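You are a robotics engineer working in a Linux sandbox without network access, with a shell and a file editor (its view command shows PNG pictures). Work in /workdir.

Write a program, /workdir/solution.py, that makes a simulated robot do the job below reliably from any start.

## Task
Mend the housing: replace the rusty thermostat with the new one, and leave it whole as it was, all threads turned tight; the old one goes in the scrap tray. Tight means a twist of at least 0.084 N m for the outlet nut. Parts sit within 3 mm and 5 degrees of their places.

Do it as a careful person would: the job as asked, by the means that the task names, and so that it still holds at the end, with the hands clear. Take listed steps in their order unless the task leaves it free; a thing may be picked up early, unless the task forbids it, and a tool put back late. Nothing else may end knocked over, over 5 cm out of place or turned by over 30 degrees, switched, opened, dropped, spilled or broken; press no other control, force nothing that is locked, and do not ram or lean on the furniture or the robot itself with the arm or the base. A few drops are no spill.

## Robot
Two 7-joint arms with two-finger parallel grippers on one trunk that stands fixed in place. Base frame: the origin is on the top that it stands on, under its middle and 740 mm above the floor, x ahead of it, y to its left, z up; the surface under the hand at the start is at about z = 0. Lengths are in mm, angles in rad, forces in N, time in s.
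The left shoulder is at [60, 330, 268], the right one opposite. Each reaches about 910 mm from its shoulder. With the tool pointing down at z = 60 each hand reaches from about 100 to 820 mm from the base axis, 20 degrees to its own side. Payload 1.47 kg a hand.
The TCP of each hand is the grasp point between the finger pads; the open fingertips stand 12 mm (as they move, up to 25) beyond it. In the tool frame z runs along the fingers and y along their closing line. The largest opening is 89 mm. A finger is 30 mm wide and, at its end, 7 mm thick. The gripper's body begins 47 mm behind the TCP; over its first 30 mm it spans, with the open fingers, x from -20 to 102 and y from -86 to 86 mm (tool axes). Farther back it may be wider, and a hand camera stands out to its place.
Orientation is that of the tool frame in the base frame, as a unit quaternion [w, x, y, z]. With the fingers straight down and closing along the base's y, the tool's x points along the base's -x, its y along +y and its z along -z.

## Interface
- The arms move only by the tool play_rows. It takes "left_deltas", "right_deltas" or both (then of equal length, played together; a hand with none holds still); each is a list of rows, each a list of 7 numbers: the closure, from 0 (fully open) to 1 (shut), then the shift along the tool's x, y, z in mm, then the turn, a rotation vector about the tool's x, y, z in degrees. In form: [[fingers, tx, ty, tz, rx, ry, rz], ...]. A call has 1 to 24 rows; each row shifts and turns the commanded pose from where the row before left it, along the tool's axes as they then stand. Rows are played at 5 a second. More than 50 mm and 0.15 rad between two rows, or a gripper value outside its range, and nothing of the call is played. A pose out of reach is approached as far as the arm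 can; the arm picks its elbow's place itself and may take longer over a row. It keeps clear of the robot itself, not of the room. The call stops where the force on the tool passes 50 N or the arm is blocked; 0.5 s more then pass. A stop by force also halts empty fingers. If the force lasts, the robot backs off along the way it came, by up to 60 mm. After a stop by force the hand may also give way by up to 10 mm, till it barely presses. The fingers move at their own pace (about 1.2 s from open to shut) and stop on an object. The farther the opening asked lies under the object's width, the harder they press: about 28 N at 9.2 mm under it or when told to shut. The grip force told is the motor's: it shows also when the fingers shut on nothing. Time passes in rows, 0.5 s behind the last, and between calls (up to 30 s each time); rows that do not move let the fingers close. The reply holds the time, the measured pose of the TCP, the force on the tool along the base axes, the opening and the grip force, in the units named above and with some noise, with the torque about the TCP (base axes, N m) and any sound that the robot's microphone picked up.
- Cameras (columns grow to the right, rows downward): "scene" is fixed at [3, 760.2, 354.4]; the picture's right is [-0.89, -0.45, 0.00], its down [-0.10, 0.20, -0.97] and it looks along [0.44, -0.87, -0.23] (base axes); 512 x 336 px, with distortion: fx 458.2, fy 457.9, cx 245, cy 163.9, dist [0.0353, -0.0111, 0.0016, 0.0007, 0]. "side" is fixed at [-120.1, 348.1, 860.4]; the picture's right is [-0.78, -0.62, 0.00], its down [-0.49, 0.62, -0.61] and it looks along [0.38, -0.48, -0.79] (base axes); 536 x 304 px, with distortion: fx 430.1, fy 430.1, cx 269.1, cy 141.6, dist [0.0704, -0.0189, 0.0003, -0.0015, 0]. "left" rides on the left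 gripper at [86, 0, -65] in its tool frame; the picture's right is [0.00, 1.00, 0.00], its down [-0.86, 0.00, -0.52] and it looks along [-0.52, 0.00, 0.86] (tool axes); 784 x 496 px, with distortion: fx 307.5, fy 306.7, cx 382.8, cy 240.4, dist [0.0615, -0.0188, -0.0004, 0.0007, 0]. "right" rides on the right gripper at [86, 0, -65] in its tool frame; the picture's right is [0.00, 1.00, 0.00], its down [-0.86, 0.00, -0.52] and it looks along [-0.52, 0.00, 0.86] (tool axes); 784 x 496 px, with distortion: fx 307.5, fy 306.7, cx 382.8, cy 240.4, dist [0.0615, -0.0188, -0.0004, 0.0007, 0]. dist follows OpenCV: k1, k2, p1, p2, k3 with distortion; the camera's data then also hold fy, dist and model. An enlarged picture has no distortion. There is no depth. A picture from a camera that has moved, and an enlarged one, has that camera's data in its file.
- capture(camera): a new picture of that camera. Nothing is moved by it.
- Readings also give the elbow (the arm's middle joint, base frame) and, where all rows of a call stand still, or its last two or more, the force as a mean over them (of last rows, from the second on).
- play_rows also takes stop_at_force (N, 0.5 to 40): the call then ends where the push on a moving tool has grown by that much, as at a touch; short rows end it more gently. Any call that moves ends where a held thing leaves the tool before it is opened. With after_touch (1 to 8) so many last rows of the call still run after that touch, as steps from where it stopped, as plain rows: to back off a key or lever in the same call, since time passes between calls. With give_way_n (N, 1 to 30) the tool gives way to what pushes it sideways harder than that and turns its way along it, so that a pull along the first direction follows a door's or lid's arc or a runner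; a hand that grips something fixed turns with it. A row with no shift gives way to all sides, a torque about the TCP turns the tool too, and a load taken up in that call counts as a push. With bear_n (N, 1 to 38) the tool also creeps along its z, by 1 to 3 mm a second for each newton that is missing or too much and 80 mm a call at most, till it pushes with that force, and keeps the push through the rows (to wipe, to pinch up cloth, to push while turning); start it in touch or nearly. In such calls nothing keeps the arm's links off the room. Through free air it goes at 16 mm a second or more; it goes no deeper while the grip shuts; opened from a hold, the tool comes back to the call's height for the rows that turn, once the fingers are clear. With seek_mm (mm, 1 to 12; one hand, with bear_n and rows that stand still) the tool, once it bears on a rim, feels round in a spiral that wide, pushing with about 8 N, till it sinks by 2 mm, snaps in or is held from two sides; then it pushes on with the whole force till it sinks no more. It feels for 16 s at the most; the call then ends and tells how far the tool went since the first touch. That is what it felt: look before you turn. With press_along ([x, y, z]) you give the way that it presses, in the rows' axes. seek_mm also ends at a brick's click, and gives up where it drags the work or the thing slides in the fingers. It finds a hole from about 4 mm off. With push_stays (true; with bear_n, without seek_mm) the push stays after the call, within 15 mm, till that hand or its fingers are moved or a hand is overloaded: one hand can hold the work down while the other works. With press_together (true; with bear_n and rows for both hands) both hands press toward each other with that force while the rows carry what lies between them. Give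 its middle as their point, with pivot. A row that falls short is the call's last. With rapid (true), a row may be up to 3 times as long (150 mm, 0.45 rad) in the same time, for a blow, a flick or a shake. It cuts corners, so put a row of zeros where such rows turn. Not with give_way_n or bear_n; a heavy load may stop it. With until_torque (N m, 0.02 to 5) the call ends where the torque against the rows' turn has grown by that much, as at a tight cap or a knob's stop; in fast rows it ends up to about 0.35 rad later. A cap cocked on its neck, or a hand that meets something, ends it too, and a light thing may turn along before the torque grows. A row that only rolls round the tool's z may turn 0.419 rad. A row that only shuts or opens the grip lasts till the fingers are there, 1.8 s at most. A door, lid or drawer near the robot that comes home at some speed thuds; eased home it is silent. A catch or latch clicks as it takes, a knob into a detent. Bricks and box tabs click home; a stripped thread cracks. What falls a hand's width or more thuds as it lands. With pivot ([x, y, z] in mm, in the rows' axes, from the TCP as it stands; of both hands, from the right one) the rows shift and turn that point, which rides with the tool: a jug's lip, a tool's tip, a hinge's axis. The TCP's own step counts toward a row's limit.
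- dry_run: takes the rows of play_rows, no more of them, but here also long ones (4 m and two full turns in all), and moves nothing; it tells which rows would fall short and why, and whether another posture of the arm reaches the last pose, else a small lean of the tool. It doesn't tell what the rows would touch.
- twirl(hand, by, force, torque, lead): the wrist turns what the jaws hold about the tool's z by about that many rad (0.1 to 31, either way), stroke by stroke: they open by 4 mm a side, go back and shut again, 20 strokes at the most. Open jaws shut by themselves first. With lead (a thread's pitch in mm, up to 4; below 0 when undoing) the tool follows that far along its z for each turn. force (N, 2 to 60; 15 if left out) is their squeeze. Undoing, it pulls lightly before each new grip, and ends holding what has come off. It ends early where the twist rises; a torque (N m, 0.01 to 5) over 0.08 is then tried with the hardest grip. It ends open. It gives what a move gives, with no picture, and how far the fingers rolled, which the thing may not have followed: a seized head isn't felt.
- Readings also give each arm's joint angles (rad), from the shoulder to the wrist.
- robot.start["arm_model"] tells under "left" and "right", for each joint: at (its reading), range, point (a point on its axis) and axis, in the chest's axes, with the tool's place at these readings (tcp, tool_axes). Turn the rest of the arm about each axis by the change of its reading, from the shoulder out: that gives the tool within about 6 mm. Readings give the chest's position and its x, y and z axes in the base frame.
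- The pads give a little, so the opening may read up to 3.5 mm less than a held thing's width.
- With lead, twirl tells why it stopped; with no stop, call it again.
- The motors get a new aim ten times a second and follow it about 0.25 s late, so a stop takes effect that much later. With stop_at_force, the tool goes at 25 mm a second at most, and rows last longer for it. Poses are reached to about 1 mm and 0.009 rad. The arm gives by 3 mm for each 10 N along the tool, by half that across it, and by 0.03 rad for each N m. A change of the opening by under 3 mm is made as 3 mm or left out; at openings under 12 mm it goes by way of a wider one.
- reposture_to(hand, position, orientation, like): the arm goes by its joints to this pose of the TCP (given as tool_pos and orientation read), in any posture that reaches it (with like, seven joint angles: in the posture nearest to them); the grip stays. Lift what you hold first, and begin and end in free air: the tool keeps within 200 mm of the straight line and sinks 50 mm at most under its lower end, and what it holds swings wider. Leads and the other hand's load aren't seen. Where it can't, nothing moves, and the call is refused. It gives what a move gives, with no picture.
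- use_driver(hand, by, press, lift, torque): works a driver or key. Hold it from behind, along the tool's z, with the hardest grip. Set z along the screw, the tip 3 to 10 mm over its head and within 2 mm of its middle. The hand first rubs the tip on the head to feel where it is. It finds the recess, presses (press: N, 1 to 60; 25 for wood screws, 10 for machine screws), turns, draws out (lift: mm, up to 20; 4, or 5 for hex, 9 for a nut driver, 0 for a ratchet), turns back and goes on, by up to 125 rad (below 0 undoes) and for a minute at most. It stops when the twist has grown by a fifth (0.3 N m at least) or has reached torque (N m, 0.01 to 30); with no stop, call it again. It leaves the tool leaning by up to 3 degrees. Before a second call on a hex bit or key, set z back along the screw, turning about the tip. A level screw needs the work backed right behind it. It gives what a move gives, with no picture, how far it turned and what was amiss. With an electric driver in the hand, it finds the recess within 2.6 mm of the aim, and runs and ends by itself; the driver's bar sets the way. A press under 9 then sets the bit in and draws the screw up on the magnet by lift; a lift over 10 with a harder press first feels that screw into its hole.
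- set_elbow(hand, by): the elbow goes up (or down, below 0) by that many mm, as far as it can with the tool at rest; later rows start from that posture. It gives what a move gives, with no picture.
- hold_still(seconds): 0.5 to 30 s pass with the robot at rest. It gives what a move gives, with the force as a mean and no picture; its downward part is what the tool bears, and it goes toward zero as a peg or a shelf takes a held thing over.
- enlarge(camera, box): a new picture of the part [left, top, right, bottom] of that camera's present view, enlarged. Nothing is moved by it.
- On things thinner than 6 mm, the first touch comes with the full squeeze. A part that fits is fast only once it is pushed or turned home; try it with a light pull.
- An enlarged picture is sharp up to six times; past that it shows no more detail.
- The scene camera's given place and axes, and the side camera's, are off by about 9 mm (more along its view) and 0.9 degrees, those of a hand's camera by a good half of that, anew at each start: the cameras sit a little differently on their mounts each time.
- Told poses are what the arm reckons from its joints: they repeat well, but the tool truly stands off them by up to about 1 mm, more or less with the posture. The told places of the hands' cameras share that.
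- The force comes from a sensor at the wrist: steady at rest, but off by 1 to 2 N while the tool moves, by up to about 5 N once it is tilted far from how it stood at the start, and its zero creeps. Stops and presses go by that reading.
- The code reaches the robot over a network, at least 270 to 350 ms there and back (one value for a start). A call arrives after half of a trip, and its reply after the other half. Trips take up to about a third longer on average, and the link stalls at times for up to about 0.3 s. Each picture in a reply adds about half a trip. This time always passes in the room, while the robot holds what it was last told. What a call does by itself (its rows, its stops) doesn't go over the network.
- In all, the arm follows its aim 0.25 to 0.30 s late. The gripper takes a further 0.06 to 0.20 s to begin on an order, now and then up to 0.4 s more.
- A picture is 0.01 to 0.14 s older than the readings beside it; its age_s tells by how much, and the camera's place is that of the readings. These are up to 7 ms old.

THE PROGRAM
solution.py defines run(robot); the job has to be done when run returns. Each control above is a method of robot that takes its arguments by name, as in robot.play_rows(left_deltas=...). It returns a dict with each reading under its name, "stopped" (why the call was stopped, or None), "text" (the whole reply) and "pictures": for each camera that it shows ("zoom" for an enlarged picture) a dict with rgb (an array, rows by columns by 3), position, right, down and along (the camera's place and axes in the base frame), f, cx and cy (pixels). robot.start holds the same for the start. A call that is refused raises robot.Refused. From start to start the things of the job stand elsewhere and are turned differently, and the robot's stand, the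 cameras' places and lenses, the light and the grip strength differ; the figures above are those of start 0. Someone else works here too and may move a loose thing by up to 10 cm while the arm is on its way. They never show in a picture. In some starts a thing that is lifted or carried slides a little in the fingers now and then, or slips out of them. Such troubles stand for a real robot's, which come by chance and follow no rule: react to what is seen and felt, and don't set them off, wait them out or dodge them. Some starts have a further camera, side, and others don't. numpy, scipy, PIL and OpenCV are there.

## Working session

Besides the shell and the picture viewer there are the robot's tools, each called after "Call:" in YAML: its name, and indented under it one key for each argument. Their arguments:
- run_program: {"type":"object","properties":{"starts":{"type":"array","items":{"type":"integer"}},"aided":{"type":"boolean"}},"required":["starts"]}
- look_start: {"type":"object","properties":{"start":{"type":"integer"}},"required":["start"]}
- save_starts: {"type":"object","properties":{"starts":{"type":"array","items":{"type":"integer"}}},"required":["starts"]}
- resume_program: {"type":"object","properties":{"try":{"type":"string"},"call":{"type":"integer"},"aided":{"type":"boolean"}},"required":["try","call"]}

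Start 0 reads:
time: 0.0
left_tool_pos: [423.1, 187.5, 314.6]
left_orientation: [0.0, 0.0, 1.0, 0.0]
left_wrist_force: [0.0, 0.0, 0.0]
left_wrist_torque: [0.0, 0.0, 0.0]
left_gripper_width: 88.8
left_grip_force: 0.1
left_joint angles: [0.679, -0.314, -0.26, 2.1, -0.082, 1.346, -2.693]
left_elbow: [36.0, 367.0, 562.1]
right_tool_pos: [365.5, -141.1, 352.0]
right_orientation: [0.0, 0.001, 1.0, 0.0]
right_wrist_force: [0.0, 0.0, 0.0]
right_wrist_torque: [0.0, 0.0, 0.0]
right_gripper_width: 88.8
right_grip_force: 0.0
right_joint angles: [1.028, -0.435, -0.368, 2.073, -0.152, 1.478, -2.435]
right_elbow: [35.2, -407.2, 554.1]
chest position: [-0.1, -0.1, 268.1]
chest axes: [[1.0, -0.0004, 0.0], [0.0004, 1.0, 0.0], [0.0, 0.0, 1.0]]
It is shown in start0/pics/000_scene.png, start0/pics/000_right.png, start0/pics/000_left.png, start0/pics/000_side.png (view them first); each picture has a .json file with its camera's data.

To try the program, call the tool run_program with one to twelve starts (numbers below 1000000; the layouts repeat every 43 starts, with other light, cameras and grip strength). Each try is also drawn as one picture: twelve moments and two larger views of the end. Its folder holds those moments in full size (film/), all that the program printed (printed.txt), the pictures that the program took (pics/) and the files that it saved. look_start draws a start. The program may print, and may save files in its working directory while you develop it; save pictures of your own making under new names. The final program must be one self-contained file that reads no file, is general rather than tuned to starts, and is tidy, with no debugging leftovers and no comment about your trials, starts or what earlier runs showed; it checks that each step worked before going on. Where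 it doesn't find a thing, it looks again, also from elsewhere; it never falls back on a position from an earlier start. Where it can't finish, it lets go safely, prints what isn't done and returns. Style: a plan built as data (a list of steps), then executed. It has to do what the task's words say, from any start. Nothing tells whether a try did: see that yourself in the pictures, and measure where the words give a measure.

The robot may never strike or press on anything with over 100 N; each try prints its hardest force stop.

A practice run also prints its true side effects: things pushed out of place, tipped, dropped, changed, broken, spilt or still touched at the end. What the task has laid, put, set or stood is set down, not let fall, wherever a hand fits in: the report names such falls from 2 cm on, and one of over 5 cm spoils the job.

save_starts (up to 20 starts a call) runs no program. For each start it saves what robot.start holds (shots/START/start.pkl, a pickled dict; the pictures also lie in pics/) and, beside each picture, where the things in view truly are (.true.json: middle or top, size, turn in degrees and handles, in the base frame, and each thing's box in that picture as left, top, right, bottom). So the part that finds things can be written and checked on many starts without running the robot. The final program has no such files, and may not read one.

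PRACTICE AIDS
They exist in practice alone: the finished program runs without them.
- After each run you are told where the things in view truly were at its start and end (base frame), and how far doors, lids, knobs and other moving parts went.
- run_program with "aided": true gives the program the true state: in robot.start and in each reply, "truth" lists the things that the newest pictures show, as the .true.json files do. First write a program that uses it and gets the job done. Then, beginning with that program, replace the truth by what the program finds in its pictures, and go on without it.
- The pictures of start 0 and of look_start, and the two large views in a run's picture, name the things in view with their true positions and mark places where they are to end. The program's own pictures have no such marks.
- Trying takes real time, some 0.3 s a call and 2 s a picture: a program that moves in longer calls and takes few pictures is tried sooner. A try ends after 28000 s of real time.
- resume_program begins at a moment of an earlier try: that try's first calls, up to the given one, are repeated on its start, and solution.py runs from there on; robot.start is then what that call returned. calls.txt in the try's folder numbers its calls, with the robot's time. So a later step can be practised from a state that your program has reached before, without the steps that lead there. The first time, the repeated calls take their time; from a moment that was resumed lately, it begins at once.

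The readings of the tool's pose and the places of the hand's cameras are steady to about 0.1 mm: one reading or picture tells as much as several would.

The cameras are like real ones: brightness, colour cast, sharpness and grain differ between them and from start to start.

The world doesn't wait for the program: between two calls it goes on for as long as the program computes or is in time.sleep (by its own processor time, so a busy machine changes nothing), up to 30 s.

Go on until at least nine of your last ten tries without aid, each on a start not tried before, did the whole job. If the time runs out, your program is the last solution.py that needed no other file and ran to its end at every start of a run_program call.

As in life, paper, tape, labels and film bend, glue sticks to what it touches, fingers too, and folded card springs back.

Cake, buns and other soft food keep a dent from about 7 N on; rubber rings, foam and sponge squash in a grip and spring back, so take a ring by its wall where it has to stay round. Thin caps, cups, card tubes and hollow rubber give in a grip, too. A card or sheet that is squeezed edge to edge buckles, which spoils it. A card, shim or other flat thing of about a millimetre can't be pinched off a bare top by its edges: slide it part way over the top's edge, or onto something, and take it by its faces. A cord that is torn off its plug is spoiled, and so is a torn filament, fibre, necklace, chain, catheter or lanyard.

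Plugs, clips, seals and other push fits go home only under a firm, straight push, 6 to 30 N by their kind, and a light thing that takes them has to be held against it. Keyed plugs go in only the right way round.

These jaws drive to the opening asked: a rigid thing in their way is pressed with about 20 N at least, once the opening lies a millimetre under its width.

```bash
cd /workdir; ls -laR . | head -50; cat start0/pics/*.json; nproc; free -g; python3 -c "import sys,numpy,scipy,cv2,PIL;print(sys.version,numpy.__version__,scipy.__version__,cv2.__version__)"
```

```text
.:
total 16
drwxr-xr-x  4 agent agent 4096 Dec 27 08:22 .
drwxr-xr-x 22 root  root  4096 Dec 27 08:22 ..
drwxr-xr-x  2 agent agent 4096 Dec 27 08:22 pics
drwxr-xr-x  3 agent agent 4096 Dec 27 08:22 start0

./pics:
total 8
drwxr-xr-x 2 agent agent 4096 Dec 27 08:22 .
drwxr-xr-x 4 agent agent 4096 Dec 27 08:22 ..

./start0:
total 12
drwxr-xr-x 3 agent agent 4096 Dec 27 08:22 .
drwxr-xr-x 4 agent agent 4096 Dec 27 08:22 ..
drwxr-xr-x 2 agent agent 4096 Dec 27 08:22 pics

./start0/pics:
total 1584
drwxr-xr-x 2 agent agent   4096 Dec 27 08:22 .
drwxr-xr-x 3 agent agent   4096 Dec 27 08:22 ..
-rw-r--r-- 1 agent agent    272 Jan  1  1970 000_left.json
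-rw-r--r-- 1 agent agent 517983 Jan  1  1970 000_left.png
-rw-r--r-- 1 agent agent    270 Jan  1  1970 000_right.json
-rw-r--r-- 1 agent agent 587572 Jan  1  1970 000_right.png
-rw-r--r-- 1 agent agent    271 Jan  1  1970 000_scene.json
-rw-r--r-- 1 agent agent 251688 Jan  1  1970 000_scene.png
-rw-r--r-- 1 agent agent    274 Jan  1  1970 000_side.json
-rw-r--r-- 1 agent agent 229702 Jan  1  1970 000_side.png
{"position": [337.3, 186.9, 378.3], "right": [0.0019, 1.0, -0.0027], "down": [0.8555, -0.0002, 0.518], "along": [0.5179, -0.0032, -0.8555], "f": 307.5, "cx": 382.8, "cy": 240.4, "fy": 306.7, "dist": [0.0615, -0.0188, -0.0004, 0.0007, 0], "model": "radial", "age_s": 0.021}{"position": [278.9, -141.0, 416.5], "right": [0.0018, 1.0, -0.0029], "down": [0.8554, 0.0, 0.5179], "along": [0.5179, -0.0034, -0.8554], "f": 307.5, "cx": 382.8, "cy": 240.4, "fy": 306.7, "dist": [0.0615, -0.0188, -0.0004, 0.0007, 0], "model": "radial", "age_s": 0.048}{"position": [3.0, 760.2, 354.4], "right": [-0.8936, -0.4489, 0.0], "down": [-0.1016, 0.2023, -0.974], "along": [0.4372, -0.8704, -0.2264], "f": 458.2, "cx": 245.0, "cy": 163.9, "fy": 457.9, "dist": [0.0353, -0.0111, 0.0016, 0.0007, 0], "model": "radial", "age_s": 0.028}{"position": [-120.1, 348.1, 860.4], "right": [-0.7844, -0.6203, 0.0], "down": [-0.4919, 0.622, -0.6092], "along": [0.3779, -0.4779, -0.793], "f": 430.1, "cx": 269.1, "cy": 141.6, "fy": 430.1, "dist": [0.0704, -0.0189, 0.0003, -0.0015, 0], "model": "radial", "age_s": 0.029}2
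               total        used        free      shared  buff/cache   available
Mem:               3           0           3           0           0           3
Swap:              0           0           0
3.13.15 (main, Aug  5 2026, 12:25:43) [GCC 15.3.0] 2.3.5 1.16.1 4.12.0
```

View /workdir/start0/pics/000_scene.png

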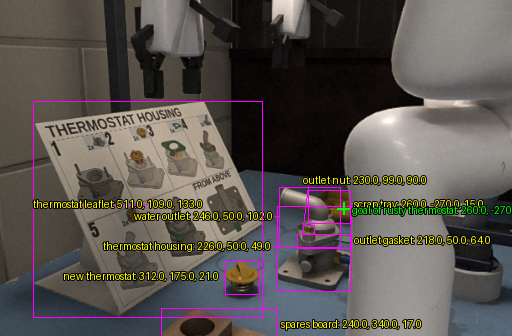

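View /workdir/start0/pics/000_right.png

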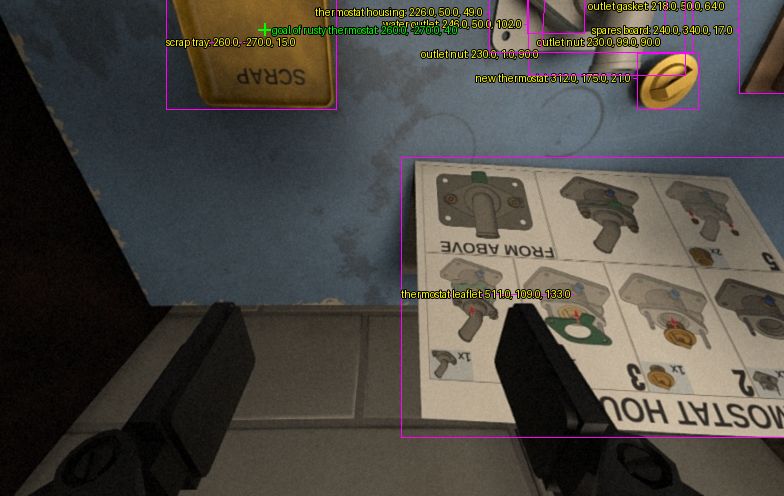

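View /workdir/start0/pics/000_left.png

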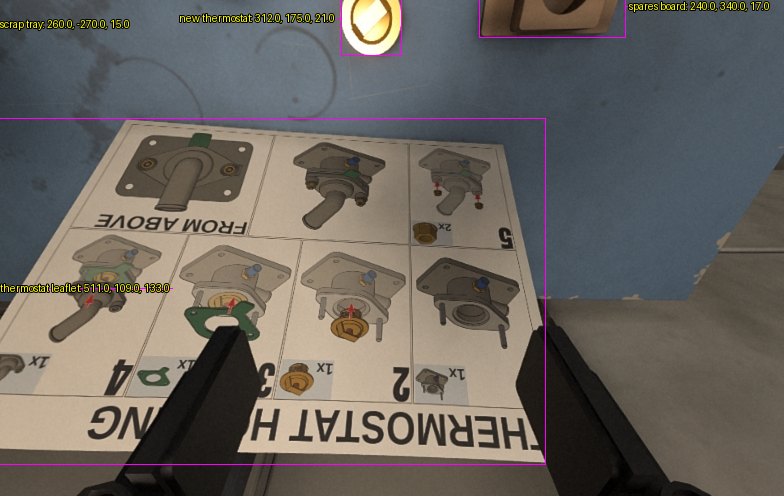

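View /workdir/start0/pics/000_side.png

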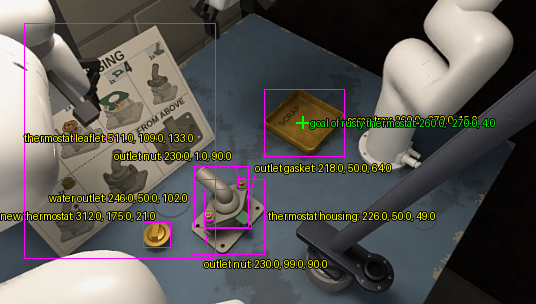

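Call:
save_starts:
  starts: [0,1,2,3,4,5,6,7,8,9,10,11,12,13,14,15,16,17,18,19]

```text
shots/0: start.pkl, pics/000_scene.true.json, pics/000_right.true.json, pics/000_left.true.json, pics/000_side.true.json
shots/1: start.pkl, pics/000_scene.true.json, pics/000_right.true.json, pics/000_left.true.json, pics/000_side.true.json
shots/2: start.pkl, pics/000_scene.true.json, pics/000_right.true.json, pics/000_left.true.json, pics/000_side.true.json
shots/3: start.pkl, pics/000_scene.true.json, pics/000_right.true.json, pics/000_left.true.json, pics/000_side.true.json
shots/4: start.pkl, pics/000_scene.true.json, pics/000_right.true.json, pics/000_left.true.json, pics/000_side.true.json
shots/5: start.pkl, pics/000_scene.true.json, pics/000_right.true.json, pics/000_left.true.json, pics/000_side.true.json
shots/6: start.pkl, pics/000_scene.true.json, pics/000_right.true.json, pics/000_left.true.json, pics/000_side.true.json
shots/7: start.pkl, pics/000_scene.true.json, pics/000_right.true.json, pics/000_left.true.json, pics/000_side.true.json
shots/8: start.pkl, pics/000_scene.true.json, pics/000_right.true.json, pics/000_left.true.json, pics/000_side.true.json
shots/9: start.pkl, pics/000_scene.true.json, pics/000_right.true.json, pics/000_left.true.json, pics/000_side.true.json
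shots/10: start.pkl, pics/000_scene.true.json, pics/000_right.true.json, pics/000_left.true.json, pics/000_side.true.json
shots/11: start.pkl, pics/000_scene.true.json, pics/000_right.true.json, pics/000_left.true.json, pics/000_side.true.json
shots/12: start.pkl, pics/000_scene.true.json, pics/000_right.true.json, pics/000_left.true.json, pics/000_side.true.json
shots/13: start.pkl, pics/000_scene.true.json, pics/000_right.true.json, pics/000_left.true.json, pics/000_side.true.json
shots/14: start.pkl, pics/000_scene.true.json, pics/000_right.true.json, pics/000_left.true.json, pics/000_side.true.json
shots/15: start.pkl, pics/000_scene.true.json, pics/000_right.true.json, pics/000_left.true.json, pics/000_side.true.json
shots/16: start.pkl, pics/000_scene.true.json, pics/000_right.true.json, pics/000_left.true.json, pics/000_side.true.json
shots/17: start.pkl, pics/000_scene.true.json, pics/000_right.true.json, pics/000_left.true.json, pics/000_side.true.json
shots/18: start.pkl, pics/000_scene.true.json, pics/000_right.true.json, pics/000_left.true.json, pics/000_side.true.json
shots/19: start.pkl, pics/000_scene.true.json, pics/000_right.true.json, pics/000_left.true.json, pics/000_side.true.json
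```

Call:
save_starts:
  starts: [20,21,22,23,24,25,26,27,28,29,30,31,32]

```text
shots/20: start.pkl, pics/000_scene.true.json, pics/000_right.true.json, pics/000_left.true.json, pics/000_side.true.json
shots/21: start.pkl, pics/000_scene.true.json, pics/000_right.true.json, pics/000_left.true.json, pics/000_side.true.json
shots/22: start.pkl, pics/000_scene.true.json, pics/000_right.true.json, pics/000_left.true.json, pics/000_side.true.json
shots/23: start.pkl, pics/000_scene.true.json, pics/000_right.true.json, pics/000_left.true.json, pics/000_side.true.json
shots/24: start.pkl, pics/000_scene.true.json, pics/000_right.true.json, pics/000_left.true.json, pics/000_side.true.json
shots/25: start.pkl, pics/000_scene.true.json, pics/000_right.true.json, pics/000_left.true.json, pics/000_side.true.json
shots/26: start.pkl, pics/000_scene.true.json, pics/000_right.true.json, pics/000_left.true.json, pics/000_side.true.json
shots/27: start.pkl, pics/000_scene.true.json, pics/000_right.true.json, pics/000_left.true.json, pics/000_side.true.json
shots/28: start.pkl, pics/000_scene.true.json, pics/000_right.true.json, pics/000_left.true.json, pics/000_side.true.json
shots/29: start.pkl, pics/000_scene.true.json, pics/000_right.true.json, pics/000_left.true.json, pics/000_side.true.json
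shots/30: start.pkl, pics/000_scene.true.json, pics/000_right.true.json, pics/000_left.true.json, pics/000_side.true.json
shots/31: start.pkl, pics/000_scene.true.json, pics/000_right.true.json, pics/000_left.true.json, pics/000_side.true.json
shots/32: start.pkl, pics/000_scene.true.json, pics/000_right.true.json, pics/000_left.true.json, pics/000_side.true.json
```

```bash
cd /workdir; ls shots/0 shots/0/pics; cat shots/0/pics/000_side.true.json; python3 -c "
import pickle
d=pickle.load(open('shots/0/start.pkl','rb'))
for k,v in d.items():
    if k=='pictures':
        for c,p in v.items(): print(c,{a:(b if a!='rgb' else b.shape) for a,b in p.items()})
    else: print(k,':',v)
"
```

```text
shots/0:
pics
start.pkl

shots/0/pics:
000_left.json
000_left.png
000_left.true.json
000_right.json
000_right.png
000_right.true.json
000_scene.json
000_scene.png
000_scene.true.json
000_side.json
000_side.png
000_side.true.json
{"time_s": 0.0, "things": [{"name": "new thermostat", "centre": [312.0, 175.0, 21.0], "size": [54.0, 54.0, 42.0], "yaw": -51.0, "tilt": 0, "foot_top_z": [0.0, 42.0], "box": [143, 222, 170, 247]}, {"name": "outlet gasket", "centre": [218.0, 50.0, 64.0], "size": [122.0, 96.0, 3.0], "yaw": -90.0, "tilt": 0, "foot_top_z": [62.0, 65.0], "box": [204, 189, 251, 228]}, {"name": "water outlet", "centre": [246.0, 50.0, 102.0], "size": [122.0, 103.0, 73.0], "yaw": -90.0, "tilt": 0, "foot_top_z": [65.0, 138.0], "box": [194, 166, 248, 227]}, {"name": "outlet nut", "centre": [230.0, 99.0, 90.0], "size": [13.0, 15.0, 10.0], "yaw": -90.0, "tilt": 0, "foot_top_z": [85.0, 95.0], "box": [204, 211, 213, 220]}, {"name": "outlet nut", "centre": [230.0, 1.0, 90.0], "size": [13.0, 15.0, 10.0], "yaw": -90.0, "tilt": 0, "foot_top_z": [85.0, 95.0], "box": [238, 178, 245, 187]}, {"name":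 "scrap tray", "top": [260.0, -270.0, 4.0], "size": [136.0, 136.0], "yaw": -90.0}, {"name": "thermostat leaflet", "centre": [511.0, 109.0, 133.0], "size": [420.0, 193.0, 265.0], "yaw": -94.0, "tilt": 0, "foot_top_z": [0.0, 265.0], "box": [24, 23, 215, 258]}, {"name": "thermostat housing", "centre": [226.0, 50.0, 49.0], "size": [140.0, 108.0, 98.0], "yaw": -90.0, "tilt": 0, "foot_top_z": [0.0, 99.0], "box": [191, 179, 264, 254]}, {"name": "spares board", "centre": [240.0, 340.0, 17.0], "size": [120.0, 170.0, 34.0], "yaw": -90.0, "tilt": 0, "foot_top_z": [0.0, 34.0]}, {"name": "scrap tray", "centre": [260.0, -270.0, 15.0], "size": [150.0, 150.0, 30.0], "yaw": -90.0, "tilt": 0, "foot_top_z": [0.0, 30.0], "box": [264, 89, 344, 156]}]}stopped : None
text : time: 0.0
left_tool_pos: [423.1, 187.5, 314.6]
left_orientation: [0.0, 0.0, 1.0, 0.0]
left_wrist_force: [0.0, 0.0, 0.0]
left_wrist_torque: [0.0, 0.0, 0.0]
left_gripper_width: 88.8
left_grip_force: 0.1
left_joint angles: [0.679, -0.314, -0.26, 2.1, -0.082, 1.346, -2.693]
left_elbow: [36.0, 367.0, 562.1]
right_tool_pos: [365.5, -141.1, 352.0]
right_orientation: [0.0, 0.001, 1.0, 0.0]
right_wrist_force: [0.0, 0.0, 0.0]
right_wrist_torque: [0.0, 0.0, 0.0]
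right_gripper_width: 88.8
right_grip_force: 0.0
right_joint angles: [1.028, -0.435, -0.368, 2.073, -0.152, 1.478, -2.435]
right_elbow: [35.2, -407.2, 554.1]
chest position: [-0.1, -0.1, 268.1]
chest axes: [[1.0, -0.0004, 0.0], [0.0004, 1.0, 0.0], [0.0, 0.0, 1.0]]
time : 0.0
left_tool_pos : [423.1, 187.5, 314.6]
left_orientation : [0.0, 0.0, 1.0, 0.0]
left_wrist_force : [0.0, 0.0, 0.0]
left_wrist_torque : [0.0, 0.0, 0.0]
left_gripper_width : 88.8
left_grip_force : 0.1
left_joint angles : [0.679, -0.314, -0.26, 2.1, -0.082, 1.346, -2.693]
left_elbow : [36.0, 367.0, 562.1]
right_tool_pos : [365.5, -141.1, 352.0]
right_orientation : [0.0, 0.001, 1.0, 0.0]
right_wrist_force : [0.0, 0.0, 0.0]
right_wrist_torque : [0.0, 0.0, 0.0]
right_gripper_width : 88.8
right_grip_force : 0.0
right_joint angles : [1.028, -0.435, -0.368, 2.073, -0.152, 1.478, -2.435]
right_elbow : [35.2, -407.2, 554.1]
chest position : [-0.1, -0.1, 268.1]
chest axes : [[1.0, -0.0004, 0.0], [0.0004, 1.0, 0.0], [0.0, 0.0, 1.0]]
scene {'position': array([  3. , 760.2, 354.4]), 'right': array([-0.8936, -0.4489,  0.    ]), 'down': array([-0.1016,  0.2023, -0.974 ]), 'along': array([ 0.4372, -0.8704, -0.2264]), 'f': 458.2, 'cx': 245.0, 'cy': 163.9, 'fy': 457.9, 'dist': array([ 0.0353, -0.0111,  0.0016,  0.0007,  0.    ]), 'model': 'radial', 'age_s': 0.028, 'rgb': (336, 512, 3)}
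right {'position': array([ 278.9, -141. ,  416.5]), 'right': array([ 0.0018,  1.    , -0.0029]), 'down': array([0.8554, 0.    , 0.5179]), 'along': array([ 0.5179, -0.0034, -0.8554]), 'f': 307.5, 'cx': 382.8, 'cy': 240.4, 'fy': 306.7, 'dist': array([ 0.0615, -0.0188, -0.0004,  0.0007,  0.    ]), 'model': 'radial', 'age_s': 0.048, 'rgb': (496, 784, 3)}
left {'position': array([337.3, 186.9, 378.3]), 'right': array([ 0.0019,  1.    , -0.0027]), 'down': array([ 8.555e-01, -2.000e-04,  5.180e-01]), 'along': array([ 0.5179, -0.0032, -0.8555]), 'f': 307.5, 'cx': 382.8, 'cy': 240.4, 'fy': 306.7, 'dist': array([ 0.0615, -0.0188, -0.0004,  0.0007,  0.    ]), 'model': 'radial', 'age_s': 0.021, 'rgb': (496, 784, 3)}
side {'position': array([-120.1,  348.1,  860.4]), 'right': array([-0.7844, -0.6203,  0.    ]), 'down': array([-0.4919,  0.622 , -0.6092]), 'along': array([ 0.3779, -0.4779, -0.793 ]), 'f': 430.1, 'cx': 269.1, 'cy': 141.6, 'fy': 430.1, 'dist': array([ 0.0704, -0.0189,  0.0003, -0.0015,  0.    ]), 'model': 'radial', 'age_s': 0.029, 'rgb': (304, 536, 3)}
arm_model : {'left': {'at': [0.67806, -0.31398, -0.26005, 2.10015, -0.08168, 1.34617, -2.69357], 'range': [[-3.05433, 3.05433], [-2.02458, 2.05949], [-3.05433, 3.05433], [-0.05236, 3.15905], [-3.05433, 3.05433], [-1.65806, 3.10669], [-3.05433, 3.05433]], 'point': [[60.0, 330.0, 0.0], [60.0, 330.0, 0.0], [-10.5, 386.8, 278.7], [35.6, 367.0, 294.4], [354.7, 220.5, 293.4], [354.7, 220.5, 293.4], [423.2, 187.5, 196.4]], 'axis': [[0.0, 0.0, -1.0], [0.6273, 0.7787, 0.0], [0.2405, -0.1938, -0.9511], [0.4158, 0.906, -0.0794], [-0.8785, 0.4227, 0.2228], [0.4336, 0.9011, 0.0001], [0.0001, -0.0001, 1.0]], 'slides': [False, False, False, False, False, False, False], 'tcp': [423.2, 187.6, 46.6], 'tool_axes': [[-1.0, 0.0004, 0.0001], [0.0004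, 1.0, 0.0001], [-0.0001, 0.0001, -1.0]]}, 'right': {'at': [1.02852, -0.43476, -0.36757, 2.07363, -0.15254, 1.47829, -2.43421], 'range': [[-3.05433, 3.05433], [-2.02458, 2.05949], [-3.05433, 3.05433], [-0.05236, 3.15905], [-3.05433, 3.05433], [-1.65806, 3.10669], [-3.05433, 3.05433]], 'point': [[60.0, -330.0, 0.0], [60.0, -330.0, 0.0], [-3.7, -435.7, 265.8], [35.4, -407.4, 286.4], [307.8, -190.2, 330.9], [307.8, -190.2, 330.9], [365.6, -140.9, 233.9]], 'axis': [[0.0, 0.0, 1.0], [-0.8566, 0.516, 0.0], [-0.2173, -0.3607, 0.907], [-0.6311, 0.7608, 0.1514], [0.7572, 0.6466, -0.0928], [-0.6494, 0.7604, 0.0001], [-0.0004, -0.0002, -1.0]], 'slides': [False, False, False, False, False, False, False], 'tcp': [365.5, -141.0, 84.1], 'tool_axes': [[-1.0, 0.0006, 0.0004], [0.0006, 1.0, -0.0002], [-0.0004, -0.0002, -1.0]]}}
```

```bash
cd /workdir; cat > summ.py <<'E'
import json,glob,pickle,sys
import numpy as np
for s in range(33):
    th={}
    for f in sorted(glob.glob(f'shots/{s}/pics/*.true.json')):
        for t in json.load(open(f))['things']:
            if 'centre' in t: th[(t['name'],tuple(t['centre']))]=t
    d=pickle.load(open(f'shots/{s}/start.pkl','rb'))
    print(s,list(d['pictures']),d['left_tool_pos'],d['right_tool_pos'],d['chest position'],d['arm_model']['left']['point'][0])
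    for k in sorted(th):
        t=th[k]; print('    ',t['name'],t['centre'],t['size'],t['yaw'],t['foot_top_z'])
E
python3 summ.py | head -150
```

```text
0 ['scene', 'right', 'left', 'side'] [423.1, 187.5, 314.6] [365.5, -141.1, 352.0] [-0.1, -0.1, 268.1] [60.0, 330.0, 0.0]
     new thermostat [312.0, 175.0, 21.0] [54.0, 54.0, 42.0] -51.0 [0.0, 42.0]
     outlet gasket [218.0, 50.0, 64.0] [122.0, 96.0, 3.0] -90.0 [62.0, 65.0]
     outlet nut [230.0, 1.0, 90.0] [13.0, 15.0, 10.0] -90.0 [85.0, 95.0]
     outlet nut [230.0, 99.0, 90.0] [13.0, 15.0, 10.0] -90.0 [85.0, 95.0]
     scrap tray [260.0, -270.0, 15.0] [150.0, 150.0, 30.0] -90.0 [0.0, 30.0]
     spares board [240.0, 340.0, 17.0] [120.0, 170.0, 34.0] -90.0 [0.0, 34.0]
     thermostat housing [226.0, 50.0, 49.0] [140.0, 108.0, 98.0] -90.0 [0.0, 99.0]
     thermostat leaflet [511.0, 109.0, 133.0] [420.0, 193.0, 265.0] -94.0 [0.0, 265.0]
     water outlet [246.0, 50.0, 102.0] [122.0, 103.0, 73.0] -90.0 [65.0, 138.0]
1 ['scene', 'right', 'left', 'side'] [395.0, 240.5, 337.9] [426.6, -179.2, 305.7] [-0.2, 0.1, 267.8] [60.0, 330.0, 0.0]
     new thermostat [273.0, 81.0, 21.0] [54.0, 54.0, 42.0] -163.0 [0.0, 42.0]
     outlet gasket [450.0, 18.0, 64.0] [122.0, 96.0, 3.0] 0.0 [62.0, 65.0]
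     outlet nut [401.0, 30.0, 90.0] [13.0, 15.0, 10.0] 0.0 [85.0, 95.0]
     outlet nut [499.0, 30.0, 90.0] [13.0, 15.0, 10.0] 0.0 [85.0, 95.0]
     spares board [160.0, 40.0, 17.0] [120.0, 170.0, 34.0] 0.0 [0.0, 34.0]
     thermostat housing [450.0, 26.0, 49.0] [140.0, 108.0, 98.0] 0.0 [0.0, 99.0]
     thermostat leaflet [367.0, 336.0, 133.0] [420.0, 193.0, 265.0] 4.0 [0.0, 265.0]
     water outlet [450.0, 46.0, 102.0] [122.0, 103.0, 73.0] 0.0 [65.0, 138.0]
2 ['scene', 'right', 'left', 'side'] [397.0, 237.2, 321.2] [359.8, -154.7, 345.2] [-0.1, -0.0, 268.1] [60.0, 330.0, 0.0]
     new thermostat [338.0, -23.0, 21.0] [54.0, 54.0, 42.0] 39.0 [0.0, 42.0]
     outlet gasket [500.0, 18.0, 64.0] [122.0, 96.0, 3.0] 0.0 [62.0, 65.0]
     outlet nut [451.0, 30.0, 90.0] [13.0, 15.0, 10.0] 0.0 [85.0, 95.0]
     outlet nut [549.0, 30.0, 90.0] [13.0, 15.0, 10.0] 0.0 [85.0, 95.0]
     spares board [210.0, 40.0, 17.0] [120.0, 170.0, 34.0] 0.0 [0.0, 34.0]
     thermostat housing [500.0, 26.0, 49.0] [140.0, 108.0, 98.0] 0.0 [0.0, 99.0]
     thermostat leaflet [564.0, 279.0, 133.0] [420.0, 193.0, 265.0] 1.0 [0.0, 265.0]
     water outlet [500.0, 46.0, 102.0] [122.0, 103.0, 73.0] 0.0 [65.0, 138.0]
3 ['scene', 'right', 'left', 'side'] [400.0, 232.5, 323.7] [422.1, -190.0, 307.4] [0.1, -0.0, 268.0] [60.0, 330.0, 0.0]
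     new thermostat [419.0, -10.0, 21.0] [54.0, 54.0, 42.0] 159.0 [0.0, 42.0]
     outlet gasket [550.0, 18.0, 64.0] [122.0, 96.0, 3.0] 0.0 [62.0, 65.0]
     outlet nut [501.0, 30.0, 90.0] [13.0, 15.0, 10.0] 0.0 [85.0, 95.0]
     outlet nut [599.0, 30.0, 90.0] [13.0, 15.0, 10.0] 0.0 [85.0, 95.0]
     spares board [260.0, 40.0, 17.0] [120.0, 170.0, 34.0] 0.0 [0.0, 34.0]
     thermostat housing [550.0, 26.0, 49.0] [140.0, 108.0, 98.0] 0.0 [0.0, 99.0]
     thermostat leaflet [489.0, 309.0, 133.0] [420.0, 193.0, 265.0] -10.0 [0.0, 265.0]
     water outlet [550.0, 46.0, 102.0] [122.0, 103.0, 73.0] 0.0 [65.0, 138.0]
4 ['scene', 'right', 'left', 'side'] [427.7, 175.9, 266.3] [423.9, -185.2, 274.4] [-0.0, -0.1, 267.9] [60.0, 330.0, 0.0]
     new thermostat [416.0, 122.0, 21.0] [54.0, 54.0, 42.0] -110.0 [0.0, 42.0]
     outlet gasket [550.0, 18.0, 64.0] [122.0, 96.0, 3.0] 0.0 [62.0, 65.0]
     outlet nut [501.0, 30.0, 90.0] [13.0, 15.0, 10.0] 0.0 [85.0, 95.0]
     outlet nut [599.0, 30.0, 90.0] [13.0, 15.0, 10.0] 0.0 [85.0, 95.0]
     spares board [260.0, 40.0, 17.0] [120.0, 170.0, 34.0] 0.0 [0.0, 34.0]
     thermostat housing [550.0, 26.0, 49.0] [140.0, 108.0, 98.0] 0.0 [0.0, 99.0]
     thermostat leaflet [431.0, 312.0, 133.0] [420.0, 193.0, 265.0] -8.0 [0.0, 265.0]
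     water outlet [550.0, 46.0, 102.0] [122.0, 103.0, 73.0] 0.0 [65.0, 138.0]
5 ['scene', 'right', 'left', 'side'] [351.0, 174.0, 331.5] [432.0, -166.0, 264.5] [-0.1, 0.0, 268.0] [60.0, 330.0, 0.0]
     new thermostat [197.0, 202.0, 21.0] [54.0, 54.0, 42.0] -133.0 [0.0, 42.0]
     outlet gasket [218.0, 50.0, 64.0] [122.0, 96.0, 3.0] -90.0 [62.0, 65.0]
     outlet nut [230.0, 1.0, 90.0] [13.0, 15.0, 10.0] -90.0 [85.0, 95.0]
     outlet nut [230.0, 99.0, 90.0] [13.0, 15.0, 10.0] -90.0 [85.0, 95.0]
     scrap tray [260.0, -270.0, 15.0] [150.0, 150.0, 30.0] -90.0 [0.0, 30.0]
     spares board [240.0, 340.0, 17.0] [120.0, 170.0, 34.0] -90.0 [0.0, 34.0]
     thermostat housing [226.0, 50.0, 49.0] [140.0, 108.0, 98.0] -90.0 [0.0, 99.0]
     thermostat leaflet [516.0, -18.0, 133.0] [420.0, 193.0, 265.0] -83.0 [0.0, 265.0]
     water outlet [246.0, 50.0, 102.0] [122.0, 103.0, 73.0] -90.0 [65.0, 138.0]
6 ['scene', 'right', 'left', 'side'] [386.8, 254.0, 310.1] [429.8, -172.3, 287.9] [-0.1, 0.1, 268.0] [60.0, 330.0, 0.0]
     new thermostat [330.0, 166.0, 21.0] [54.0, 54.0, 42.0] 21.0 [0.0, 42.0]
     outlet gasket [218.0, 50.0, 64.0] [122.0, 96.0, 3.0] -90.0 [62.0, 65.0]
     outlet nut [230.0, 1.0, 90.0] [13.0, 15.0, 10.0] -90.0 [85.0, 95.0]
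     outlet nut [230.0, 99.0, 90.0] [13.0, 15.0, 10.0] -90.0 [85.0, 95.0]
     scrap tray [260.0, -270.0, 15.0] [150.0, 150.0, 30.0] -90.0 [0.0, 30.0]
     spares board [240.0, 340.0, 17.0] [120.0, 170.0, 34.0] -90.0 [0.0, 34.0]
     thermostat housing [226.0, 50.0, 49.0] [140.0, 108.0, 98.0] -90.0 [0.0, 99.0]
     thermostat leaflet [528.0, 77.0, 133.0] [420.0, 193.0, 265.0] -86.0 [0.0, 265.0]
     water outlet [246.0, 50.0, 102.0] [122.0, 103.0, 73.0] -90.0 [65.0, 138.0]
7 ['scene', 'right', 'left', 'side'] [512.5, 353.5, 309.7] [453.2, -94.3, 279.5] [-0.0, -0.0, 268.0] [60.0, 330.0, 0.0]
     new thermostat [231.0, 227.0, 21.0] [54.0, 54.0, 42.0] -70.0 [0.0, 42.0]
     outlet gasket [550.0, 18.0, 64.0] [122.0, 96.0, 3.0] 0.0 [62.0, 65.0]
     outlet nut [501.0, 30.0, 90.0] [13.0, 15.0, 10.0] 0.0 [85.0, 95.0]
     outlet nut [599.0, 30.0, 90.0] [13.0, 15.0, 10.0] 0.0 [85.0, 95.0]
     spares board [260.0, 40.0, 17.0] [120.0, 170.0, 34.0] 0.0 [0.0, 34.0]
     thermostat housing [550.0, 26.0, 49.0] [140.0, 108.0, 98.0] 0.0 [0.0, 99.0]
     thermostat leaflet [660.0, 253.0, 133.0] [420.0, 193.0, 265.0] 1.0 [0.0, 265.0]
     water outlet [550.0, 46.0, 102.0] [122.0, 103.0, 73.0] 0.0 [65.0, 138.0]
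8 ['scene', 'right', 'left', 'side'] [378.2, 266.5, 328.4] [380.9, -90.4, 348.3] [0.0, 0.1, 268.0] [60.0, 330.0, 0.0]
     new thermostat [250.0, 198.0, 21.0] [54.0, 54.0, 42.0] 170.0 [0.0, 42.0]
     outlet gasket [218.0, 50.0, 64.0] [122.0, 96.0, 3.0] -90.0 [62.0, 65.0]
     outlet nut [230.0, 1.0, 90.0] [13.0, 15.0, 10.0] -90.0 [85.0, 95.0]
     outlet nut [230.0, 99.0, 90.0] [13.0, 15.0, 10.0] -90.0 [85.0, 95.0]
     scrap tray [260.0, -270.0, 15.0] [150.0, 150.0, 30.0] -90.0 [0.0, 30.0]
     spares board [240.0, 340.0, 17.0] [120.0, 170.0, 34.0] -90.0 [0.0, 34.0]
     thermostat housing [226.0, 50.0, 49.0] [140.0, 108.0, 98.0] -90.0 [0.0, 99.0]
     thermostat leaflet [499.0, 1.0, 133.0] [420.0, 193.0, 265.0] -89.0 [0.0, 265.0]
     water outlet [246.0, 50.0, 102.0] [122.0, 103.0, 73.0] -90.0 [65.0, 138.0]
9 ['scene', 'right', 'left', 'side'] [333.5, 205.1, 361.2] [432.3, -163.7, 295.7] [0.1, -0.0, 268.0] [60.0, 330.0, 0.0]
     new thermostat [364.0, 169.0, 21.0] [54.0, 54.0, 42.0] 26.0 [0.0, 42.0]
     outlet gasket [218.0, 50.0, 64.0] [122.0, 96.0, 3.0] -90.0 [62.0, 65.0]
     outlet nut [230.0, 1.0, 90.0] [13.0, 15.0, 10.0] -90.0 [85.0, 95.0]
     outlet nut [230.0, 99.0, 90.0] [13.0, 15.0, 10.0] -90.0 [85.0, 95.0]
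     scrap tray [260.0, -270.0, 15.0] [150.0, 150.0, 30.0] -90.0 [0.0, 30.0]
     spares board [240.0, 340.0, 17.0] [120.0, 170.0, 34.0] -90.0 [0.0, 34.0]
     thermostat housing [226.0, 50.0, 49.0] [140.0, 108.0, 98.0] -90.0 [0.0, 99.0]
     thermostat leaflet [541.0, -19.0, 133.0] [420.0, 193.0, 265.0] -90.0 [0.0, 265.0]
     water outlet [246.0, 50.0, 102.0] [122.0, 103.0, 73.0] -90.0 [65.0, 138.0]
10 ['scene', 'right', 'left', 'side'] [362.0, 149.5, 340.0] [664.8, -329.9, 215.5] [-0.0, 0.1, 268.1] [60.0, 330.0, 0.0]
     new thermostat [348.0, 63.0, 21.0] [54.0, 54.0, 42.0] -158.0 [0.0, 42.0]
     outlet gasket [500.0, 18.0, 64.0] [122.0, 96.0, 3.0] 0.0 [62.0, 65.0]
     outlet nut [451.0, 30.0, 90.0] [13.0, 15.0, 10.0] 0.0 [85.0, 95.0]
     outlet nut [549.0, 30.0, 90.0] [13.0, 15.0, 10.0] 0.0 [85.0, 95.0]
     spares board [210.0, 40.0, 17.0] [120.0, 170.0, 34.0] 0.0 [0.0, 34.0]
     thermostat housing [500.0, 26.0, 49.0] [140.0, 108.0, 98.0] 0.0 [0.0, 99.0]
     thermostat leaflet [502.0, 293.0, 133.0] [420.0, 193.0, 265.0] -10.0 [0.0, 265.0]
     water outlet [500.0, 46.0, 102.0] [122.0, 103.0, 73.0] 0.0 [65.0, 138.0]
11 ['scene', 'right', 'left', 'side'] [405.5, 222.8, 323.0] [374.0, -115.8, 364.8] [0.0, 0.0, 268.2] [60.0, 330.0, 0.0]
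     new thermostat [225.0, 202.0, 21.0] [54.0, 54.0, 42.0] -11.0 [0.0, 42.0]
     outlet gasket [218.0, 50.0, 64.0] [122.0, 96.0, 3.0] -90.0 [62.0, 65.0]
     outlet nut [230.0, 1.0, 90.0] [13.0, 15.0, 10.0] -90.0 [85.0, 95.0]
     outlet nut [230.0, 99.0, 90.0] [13.0, 15.0, 10.0] -90.0 [85.0, 95.0]
     scrap tray [260.0, -270.0, 15.0] [150.0, 150.0, 30.0] -90.0 [0.0, 30.0]
     spares board [240.0, 340.0, 17.0] [120.0, 170.0, 34.0] -90.0 [0.0, 34.0]
     thermostat housing [226.0, 50.0, 49.0] [140.0, 108.0, 98.0] -90.0 [0.0, 99.0]
     thermostat leaflet [487.0, 62.0, 133.0] [420.0, 193.0, 265.0] -86.0 [0.0, 265.0]
     water outlet [246.0, 50.0, 102.0] [122.0, 103.0, 73.0] -90.0 [65.0, 138.0]
12 ['scene', 'right', 'left', 'side'] [341.9, 191.6, 345.4] [665.4, -329.4, 216.5] [-0.2, 0.0, 268.0] [60.0, 330.0, 0.0]
     new thermostat [340.0, 107.0, 21.0] [54.0, 54.0, 42.0] 100.0 [0.0, 42.0]
     outlet gasket [500.0, 18.0, 64.0] [122.0, 96.0, 3.0] 0.0 [62.0, 65.0]
     outlet nut [451.0, 30.0, 90.0] [13.0, 15.0, 10.0] 0.0 [85.0, 95.0]
     outlet nut [549.0, 30.0, 90.0] [13.0, 15.0, 10.0] 0.0 [85.0, 95.0]
     spares board [210.0, 40.0, 17.0] [120.0, 170.0, 34.0] 0.0 [0.0, 34.0]
     thermostat housing [500.0, 26.0, 49.0] [140.0, 108.0, 98.0] 0.0 [0.0, 99.0]
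     thermostat leaflet [480.0, 331.0, 133.0] [420.0, 193.0, 265.0] 1.0 [0.0, 265.0]
     water outlet [500.0, 46.0, 102.0] [122.0, 103.0, 73.0] 0.0 [65.0, 138.0]
13 ['scene', 'right', 'left', 'side'] [406.5, 222.3, 316.1] [380.6, -92.3, 349.8] [0.2, 0.0, 268.0] [60.0, 330.0, 0.0]
     new thermostat [313.0, 187.0, 21.0] [54.0, 54.0, 42.0] 141.0 [0.0, 42.0]
     outlet gasket [218.0, 50.0, 64.0] [122.0, 96.0, 3.0] -90.0 [62.0, 65.0]
     outlet nut [230.0, 1.0, 90.0] [13.0, 15.0, 10.0] -90.0 [85.0, 95.0]
     outlet nut [230.0, 99.0, 90.0] [13.0, 15.0, 10.0] -90.0 [85.0, 95.0]
     scrap tray [260.0, -270.0, 15.0] [150.0, 150.0, 30.0] -90.0 [0.0, 30.0]
     spares board [240.0, 340.0, 17.0] [120.0, 170.0, 34.0] -90.0 [0.0, 34.0]
     thermostat housing [226.0, 50.0, 49.0] [140.0, 108.0, 98.0] -90.0 [0.0, 99.0]
     thermostat leaflet [536.0, 73.0, 133.0] [420.0, 193.0, 265.0] -94.0 [0.0, 265.0]
     water outlet [246.0, 50.0, 102.0] [122.0, 103.0, 73.0] -90.0 [65.0, 138.0]
14 ['scene', 'right', 'left', 'side'] [467.0, 219.3, 283.9] [365.0, -141.5, 334.2] [-0.2, 0.1, 268.0] [60.0, 330.0, 0.0]
     new thermostat [358.0, 128.0, 21.0] [54.0, 54.0, 42.0] 87.0 [0.0, 42.0]
     outlet gasket [218.0, 50.0, 64.0] [122.0, 96.0, 3.0] -90.0 [62.0, 65.0]
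     outlet nut [230.0, 1.0, 90.0] [13.0, 15.0, 10.0] -90.0 [85.0, 95.0]
     outlet nut [230.0, 99.0, 90.0] [13.0, 15.0, 10.0] -90.0 [85.0, 95.0]
     scrap tray [260.0, -270.0, 15.0] [150.0, 150.0, 30.0] -90.0 [0.0, 30.0]
     spares board [240.0, 340.0, 17.0] [120.0, 170.0, 34.0] -90.0 [0.0, 34.0]
     thermostat housing [226.0, 50.0, 49.0] [140.0, 108.0, 98.0] -90.0 [0.0, 99.0]
     thermostat leaflet [531.0, 143.0, 133.0] [420.0, 193.0, 265.0] -86.0 [0.0, 265.0]
     water outlet [246.0, 50.0, 102.0] [122.0, 103.0, 73.0] -90.0 [65.0, 138.0]
15 ['scene', 'right', 'left', 'side'] [362.5, 148.1, 335.9] [438.8, -146.8, 297.3] [-0.0, 0.0, 267.8] [60.0, 330.0, 0.0]
     new thermostat [419.0, -14.0, 21.0] [54.0, 54.0, 42.0] 1.0 [0.0, 42.0]
     outlet gasket [550.0, 18.0, 64.0] [122.0, 96.0, 3.0] 0.0 [62.0, 65.0]
     outlet nut [501.0, 30.0, 90.0] [13.0, 15.0, 10.0] 0.0 [85.0, 95.0]
     outlet nut [599.0, 30.0, 90.0] [13.0, 15.0, 10.0] 0.0 [85.0, 95.0]
     spares board [260.0, 40.0, 17.0] [120.0, 170.0, 34.0] 0.0 [0.0, 34.0]
     thermostat housing [550.0, 26.0, 49.0] [140.0, 108.0, 98.0] 0.0 [0.0, 99.0]Traceback (most recent call last):
  File "/workdir/summ.py", line 11, in <module>
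    t=th[k]; print('    ',t['name'],t['centre'],t['size'],t['yaw'],t['foot_top_z'])
             ~~~~~^^^^^^^^^^^^^^^^^^^^^^^^^^^^^^^^^^^^^^^^^^^^^^^^^^^^^^^^^^^^^^^^^
BrokenPipeError: [Errno 32] Broken pipe
```

```bash
cd /workdir; cat > summ.py <<'E'
import json,glob,pickle,sys
import numpy as np
for s in range(33):
    th={}
    for f in sorted(glob.glob(f'shots/{s}/pics/*.true.json')):
        for t in json.load(open(f))['things']:
            if 'centre' in t: th[t['name']]=t
    d=pickle.load(open(f'shots/{s}/start.pkl','rb'))
    o=f"{s} {len(d['pictures'])} "
    for k in ['thermostat housing','new thermostat','spares board','scrap tray','thermostat leaflet']:
        if k in th: o+=f"{k.split()[-1][:5]} {[int(v) for v in th[k]['centre'][:2]]},{int(th[k]['yaw'])} "
    print(o, [int(v) for v in d['left_tool_pos']],[int(v) for v in d['right_tool_pos']], d['left_orientation'], d['right_orientation'])
E
python3 summ.py
python3 -c "
import cv2,numpy as np
for cam,name in (('side','a'),('scene','b')):
    ims=[cv2.resize(cv2.imread(f'shots/{s}/pics/000_{cam}.png'),(512,320)) for s in [0,1,2,3,4,5,7,10,12,15,16,17]]
    cv2.imwrite(f'/tmp/m_{name}.png',np.vstack([np.hstack(ims[i:i+3]) for i in range(0,12,3)]))
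"
```

```text
0 4 housi [226, 50],-90 therm [312, 175],-51 board [240, 340],-90 tray [260, -270],-90 leafl [511, 109],-94  [423, 187, 314] [365, -141, 352] [0.0, 0.0, 1.0, 0.0] [0.0, 0.001, 1.0, 0.0]
1 4 housi [450, 26],0 therm [273, 81],-163 board [160, 40],0 leafl [367, 336],4  [395, 240, 337] [426, -179, 305] [-0.001, 0.0, 1.0, -0.001] [0.001, 0.001, 1.0, 0.0]
2 4 housi [500, 26],0 therm [338, -23],39 board [210, 40],0 leafl [564, 279],1  [397, 237, 321] [359, -154, 345] [0.0, 0.002, 1.0, 0.001] [0.0, 0.001, 1.0, 0.001]
3 4 housi [550, 26],0 therm [419, -10],159 board [260, 40],0 leafl [489, 309],-10  [400, 232, 323] [422, -190, 307] [0.0, 0.0, 1.0, 0.0] [0.001, 0.001, 1.0, 0.0]
4 4 housi [550, 26],0 therm [416, 122],-110 board [260, 40],0 leafl [431, 312],-8  [427, 175, 266] [423, -185, 274] [0.0, 0.0, 1.0, 0.0] [0.0, -0.001, 1.0, -0.001]
5 4 housi [226, 50],-90 therm [197, 202],-133 board [240, 340],-90 tray [260, -270],-90 leafl [516, -18],-83  [351, 174, 331] [432, -166, 264] [0.001, 0.0, 1.0, 0.0] [-0.001, 0.0, 1.0, 0.001]
6 4 housi [226, 50],-90 therm [330, 166],21 board [240, 340],-90 tray [260, -270],-90 leafl [528, 77],-86  [386, 254, 310] [429, -172, 287] [-0.001, 0.0, 1.0, -0.001] [0.001, 0.001, 1.0, 0.0]
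7 4 housi [550, 26],0 therm [231, 227],-70 board [260, 40],0 leafl [660, 253],1  [512, 353, 309] [453, -94, 279] [0.0, 0.001, 1.0, 0.0] [0.0, 0.0, 1.0, 0.0]
8 4 housi [226, 50],-90 therm [250, 198],170 board [240, 340],-90 tray [260, -270],-90 leafl [499, 1],-89  [378, 266, 328] [380, -90, 348] [0.0, -0.001, 1.0, -0.001] [0.0, 0.001, 1.0, 0.001]
9 4 housi [226, 50],-90 therm [364, 169],26 board [240, 340],-90 tray [260, -270],-90 leafl [541, -19],-90  [333, 205, 361] [432, -163, 295] [0.0, 0.001, 1.0, 0.0] [0.001, -0.001, 1.0, 0.0]
10 4 housi [500, 26],0 therm [348, 63],-158 board [210, 40],0 leafl [502, 293],-10  [362, 149, 340] [664, -329, 215] [0.0, -0.001, 1.0, 0.0] [-0.001, 0.0, 1.0, 0.0]
11 4 housi [226, 50],-90 therm [225, 202],-11 board [240, 340],-90 tray [260, -270],-90 leafl [487, 62],-86  [405, 222, 323] [374, -115, 364] [0.0, 0.0, 1.0, 0.0] [0.0, 0.001, 1.0, 0.0]
12 4 housi [500, 26],0 therm [340, 107],100 board [210, 40],0 leafl [480, 331],1  [341, 191, 345] [665, -329, 216] [0.0, -0.001, 1.0, 0.0] [0.0, -0.001, 1.0, 0.0]
13 4 housi [226, 50],-90 therm [313, 187],141 board [240, 340],-90 tray [260, -270],-90 leafl [536, 73],-94  [406, 222, 316] [380, -92, 349] [0.0, -0.001, 1.0, 0.001] [0.0, 0.001, 1.0, 0.0]
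14 4 housi [226, 50],-90 therm [358, 128],87 board [240, 340],-90 tray [260, -270],-90 leafl [531, 143],-86  [467, 219, 283] [365, -141, 334] [0.001, 0.002, 1.0, 0.0] [0.0, 0.001, 1.0, 0.0]
15 4 housi [550, 26],0 therm [419, -14],1 board [260, 40],0 leafl [647, 287],3  [362, 148, 335] [438, -146, 297] [0.0, 0.001, 1.0, 0.001] [0.0, 0.0, 1.0, 0.0]
16 4 housi [550, 26],0 therm [523, -101],18 board [260, 40],0 leafl [459, 297],-17  [407, 218, 316] [368, -132, 326] [0.0, 0.0, 1.0, 0.0] [0.0, 0.0, 1.0, 0.0]
17 4 housi [450, 26],0 therm [330, -67],-162 board [160, 40],0 leafl [547, 298],-9  [428, 174, 302] [362, -146, 320] [0.0, 0.0, 1.0, 0.0] [0.0, 0.0, 1.0, 0.0]
18 4 housi [226, 50],-90 therm [333, 200],25 board [240, 340],-90 tray [260, -270],-90 leafl [535, 8],-89  [334, 203, 353] [374, -115, 353] [0.0, 0.001, 1.0, 0.001] [0.0, 0.001, 1.0, 0.0]
19 4 housi [500, 26],0 therm [393, 167],54 board [210, 40],0 leafl [392, 343],-3  [402, 227, 353] [379, -99, 345] [0.0, 0.001, 1.0, 0.0] [0.0, 0.002, 1.0, 0.0]
20 4 housi [550, 26],0 therm [461, -125],21 board [365, -90],-1 leafl [660, 304],10  [424, 185, 296] [354, -167, 332] [0.0, 0.0, 1.0, 0.0] [0.0, 0.001, 1.0, -0.001]
21 4 housi [550, 26],0 therm [414, -62],-105 board [260, 40],0 leafl [636, 326],2  [403, 226, 262] [362, -147, 322] [0.0, 0.0, 1.0, 0.0] [0.0, 0.0, 1.0, 0.0]
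22 4 housi [550, 26],0 therm [248, 257],-79 board [260, 40],0 leafl [521, 279],-8  [349, 176, 334] [665, -329, 216] [0.0, 0.0, 1.0, 0.0] [0.0, 0.0, 1.0, 0.0]
23 4 housi [450, 26],0 therm [300, 83],117 board [160, 40],0 leafl [386, 307],-4  [427, 273, 261] [549, -330, 261] [0.001, 0.0, 1.0, 0.0] [0.001, 0.001, 1.0, 0.0]
24 4 housi [450, 26],0 therm [295, 139],92 board [160, 40],0 leafl [496, 339],3  [447, 257, 257] [373, -116, 304] [0.0, 0.0, 1.0, 0.0] [0.0, 0.0, 1.0, 0.0]
25 4 housi [226, 50],-90 therm [263, 203],-136 board [240, 340],-90 tray [260, -270],-90 leafl [530, 109],-92  [466, 229, 281] [431, -168, 281] [0.001, 0.0, 1.0, 0.0] [-0.001, 0.003, 1.0, 0.0]
26 4 housi [450, 26],0 therm [325, 88],39 board [160, 40],0 leafl [466, 312],-10  [361, 151, 320] [432, -164, 259] [0.0, -0.002, 1.0, -0.002] [0.0, 0.0, 1.0, 0.0]
27 4 housi [450, 26],0 therm [270, 205],-133 board [160, 40],0 leafl [564, 272],-7  [407, 220, 280] [430, -171, 260] [0.0, 0.0, 1.0, 0.0] [0.0, 0.0, 1.0, 0.001]
28 4 housi [226, 50],-90 therm [352, 76],-123 board [240, 340],-90 tray [260, -270],-90 leafl [517, 104],-91  [399, 234, 327] [426, -179, 289] [-0.001, 0.0, 1.0, 0.001] [0.001, 0.001, 1.0, -0.001]
29 4 housi [226, 50],-90 therm [391, 212],77 board [240, 340],-90 tray [260, -270],-90 leafl [539, 2],-91  [352, 171, 352] [376, -110, 335] [0.0, -0.001, 1.0, -0.001] [0.0, 0.001, 1.0, 0.0]
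30 4 housi [226, 50],-90 therm [332, 224],135 board [240, 340],-90 tray [260, -270],-90 leafl [535, 74],-90  [380, 263, 333] [385, -67, 296] [0.0, -0.001, 1.0, 0.001] [0.0, 0.0, 1.0, 0.0]
31 4 housi [450, 26],0 therm [263, 97],-63 board [149, 121],17 leafl [485, 303],-8  [353, 166, 328] [433, -330, 328] [0.0, 0.001, 1.0, 0.0] [0.0, 0.0, 1.0, 0.0]
32 4 housi [550, 26],0 therm [249, 254],162 board [260, 40],0 leafl [591, 277],6  [350, 174, 331] [549, -329, 331] [0.0, 0.0, 1.0, 0.0] [0.001, -0.001, 1.0, -0.001]
```

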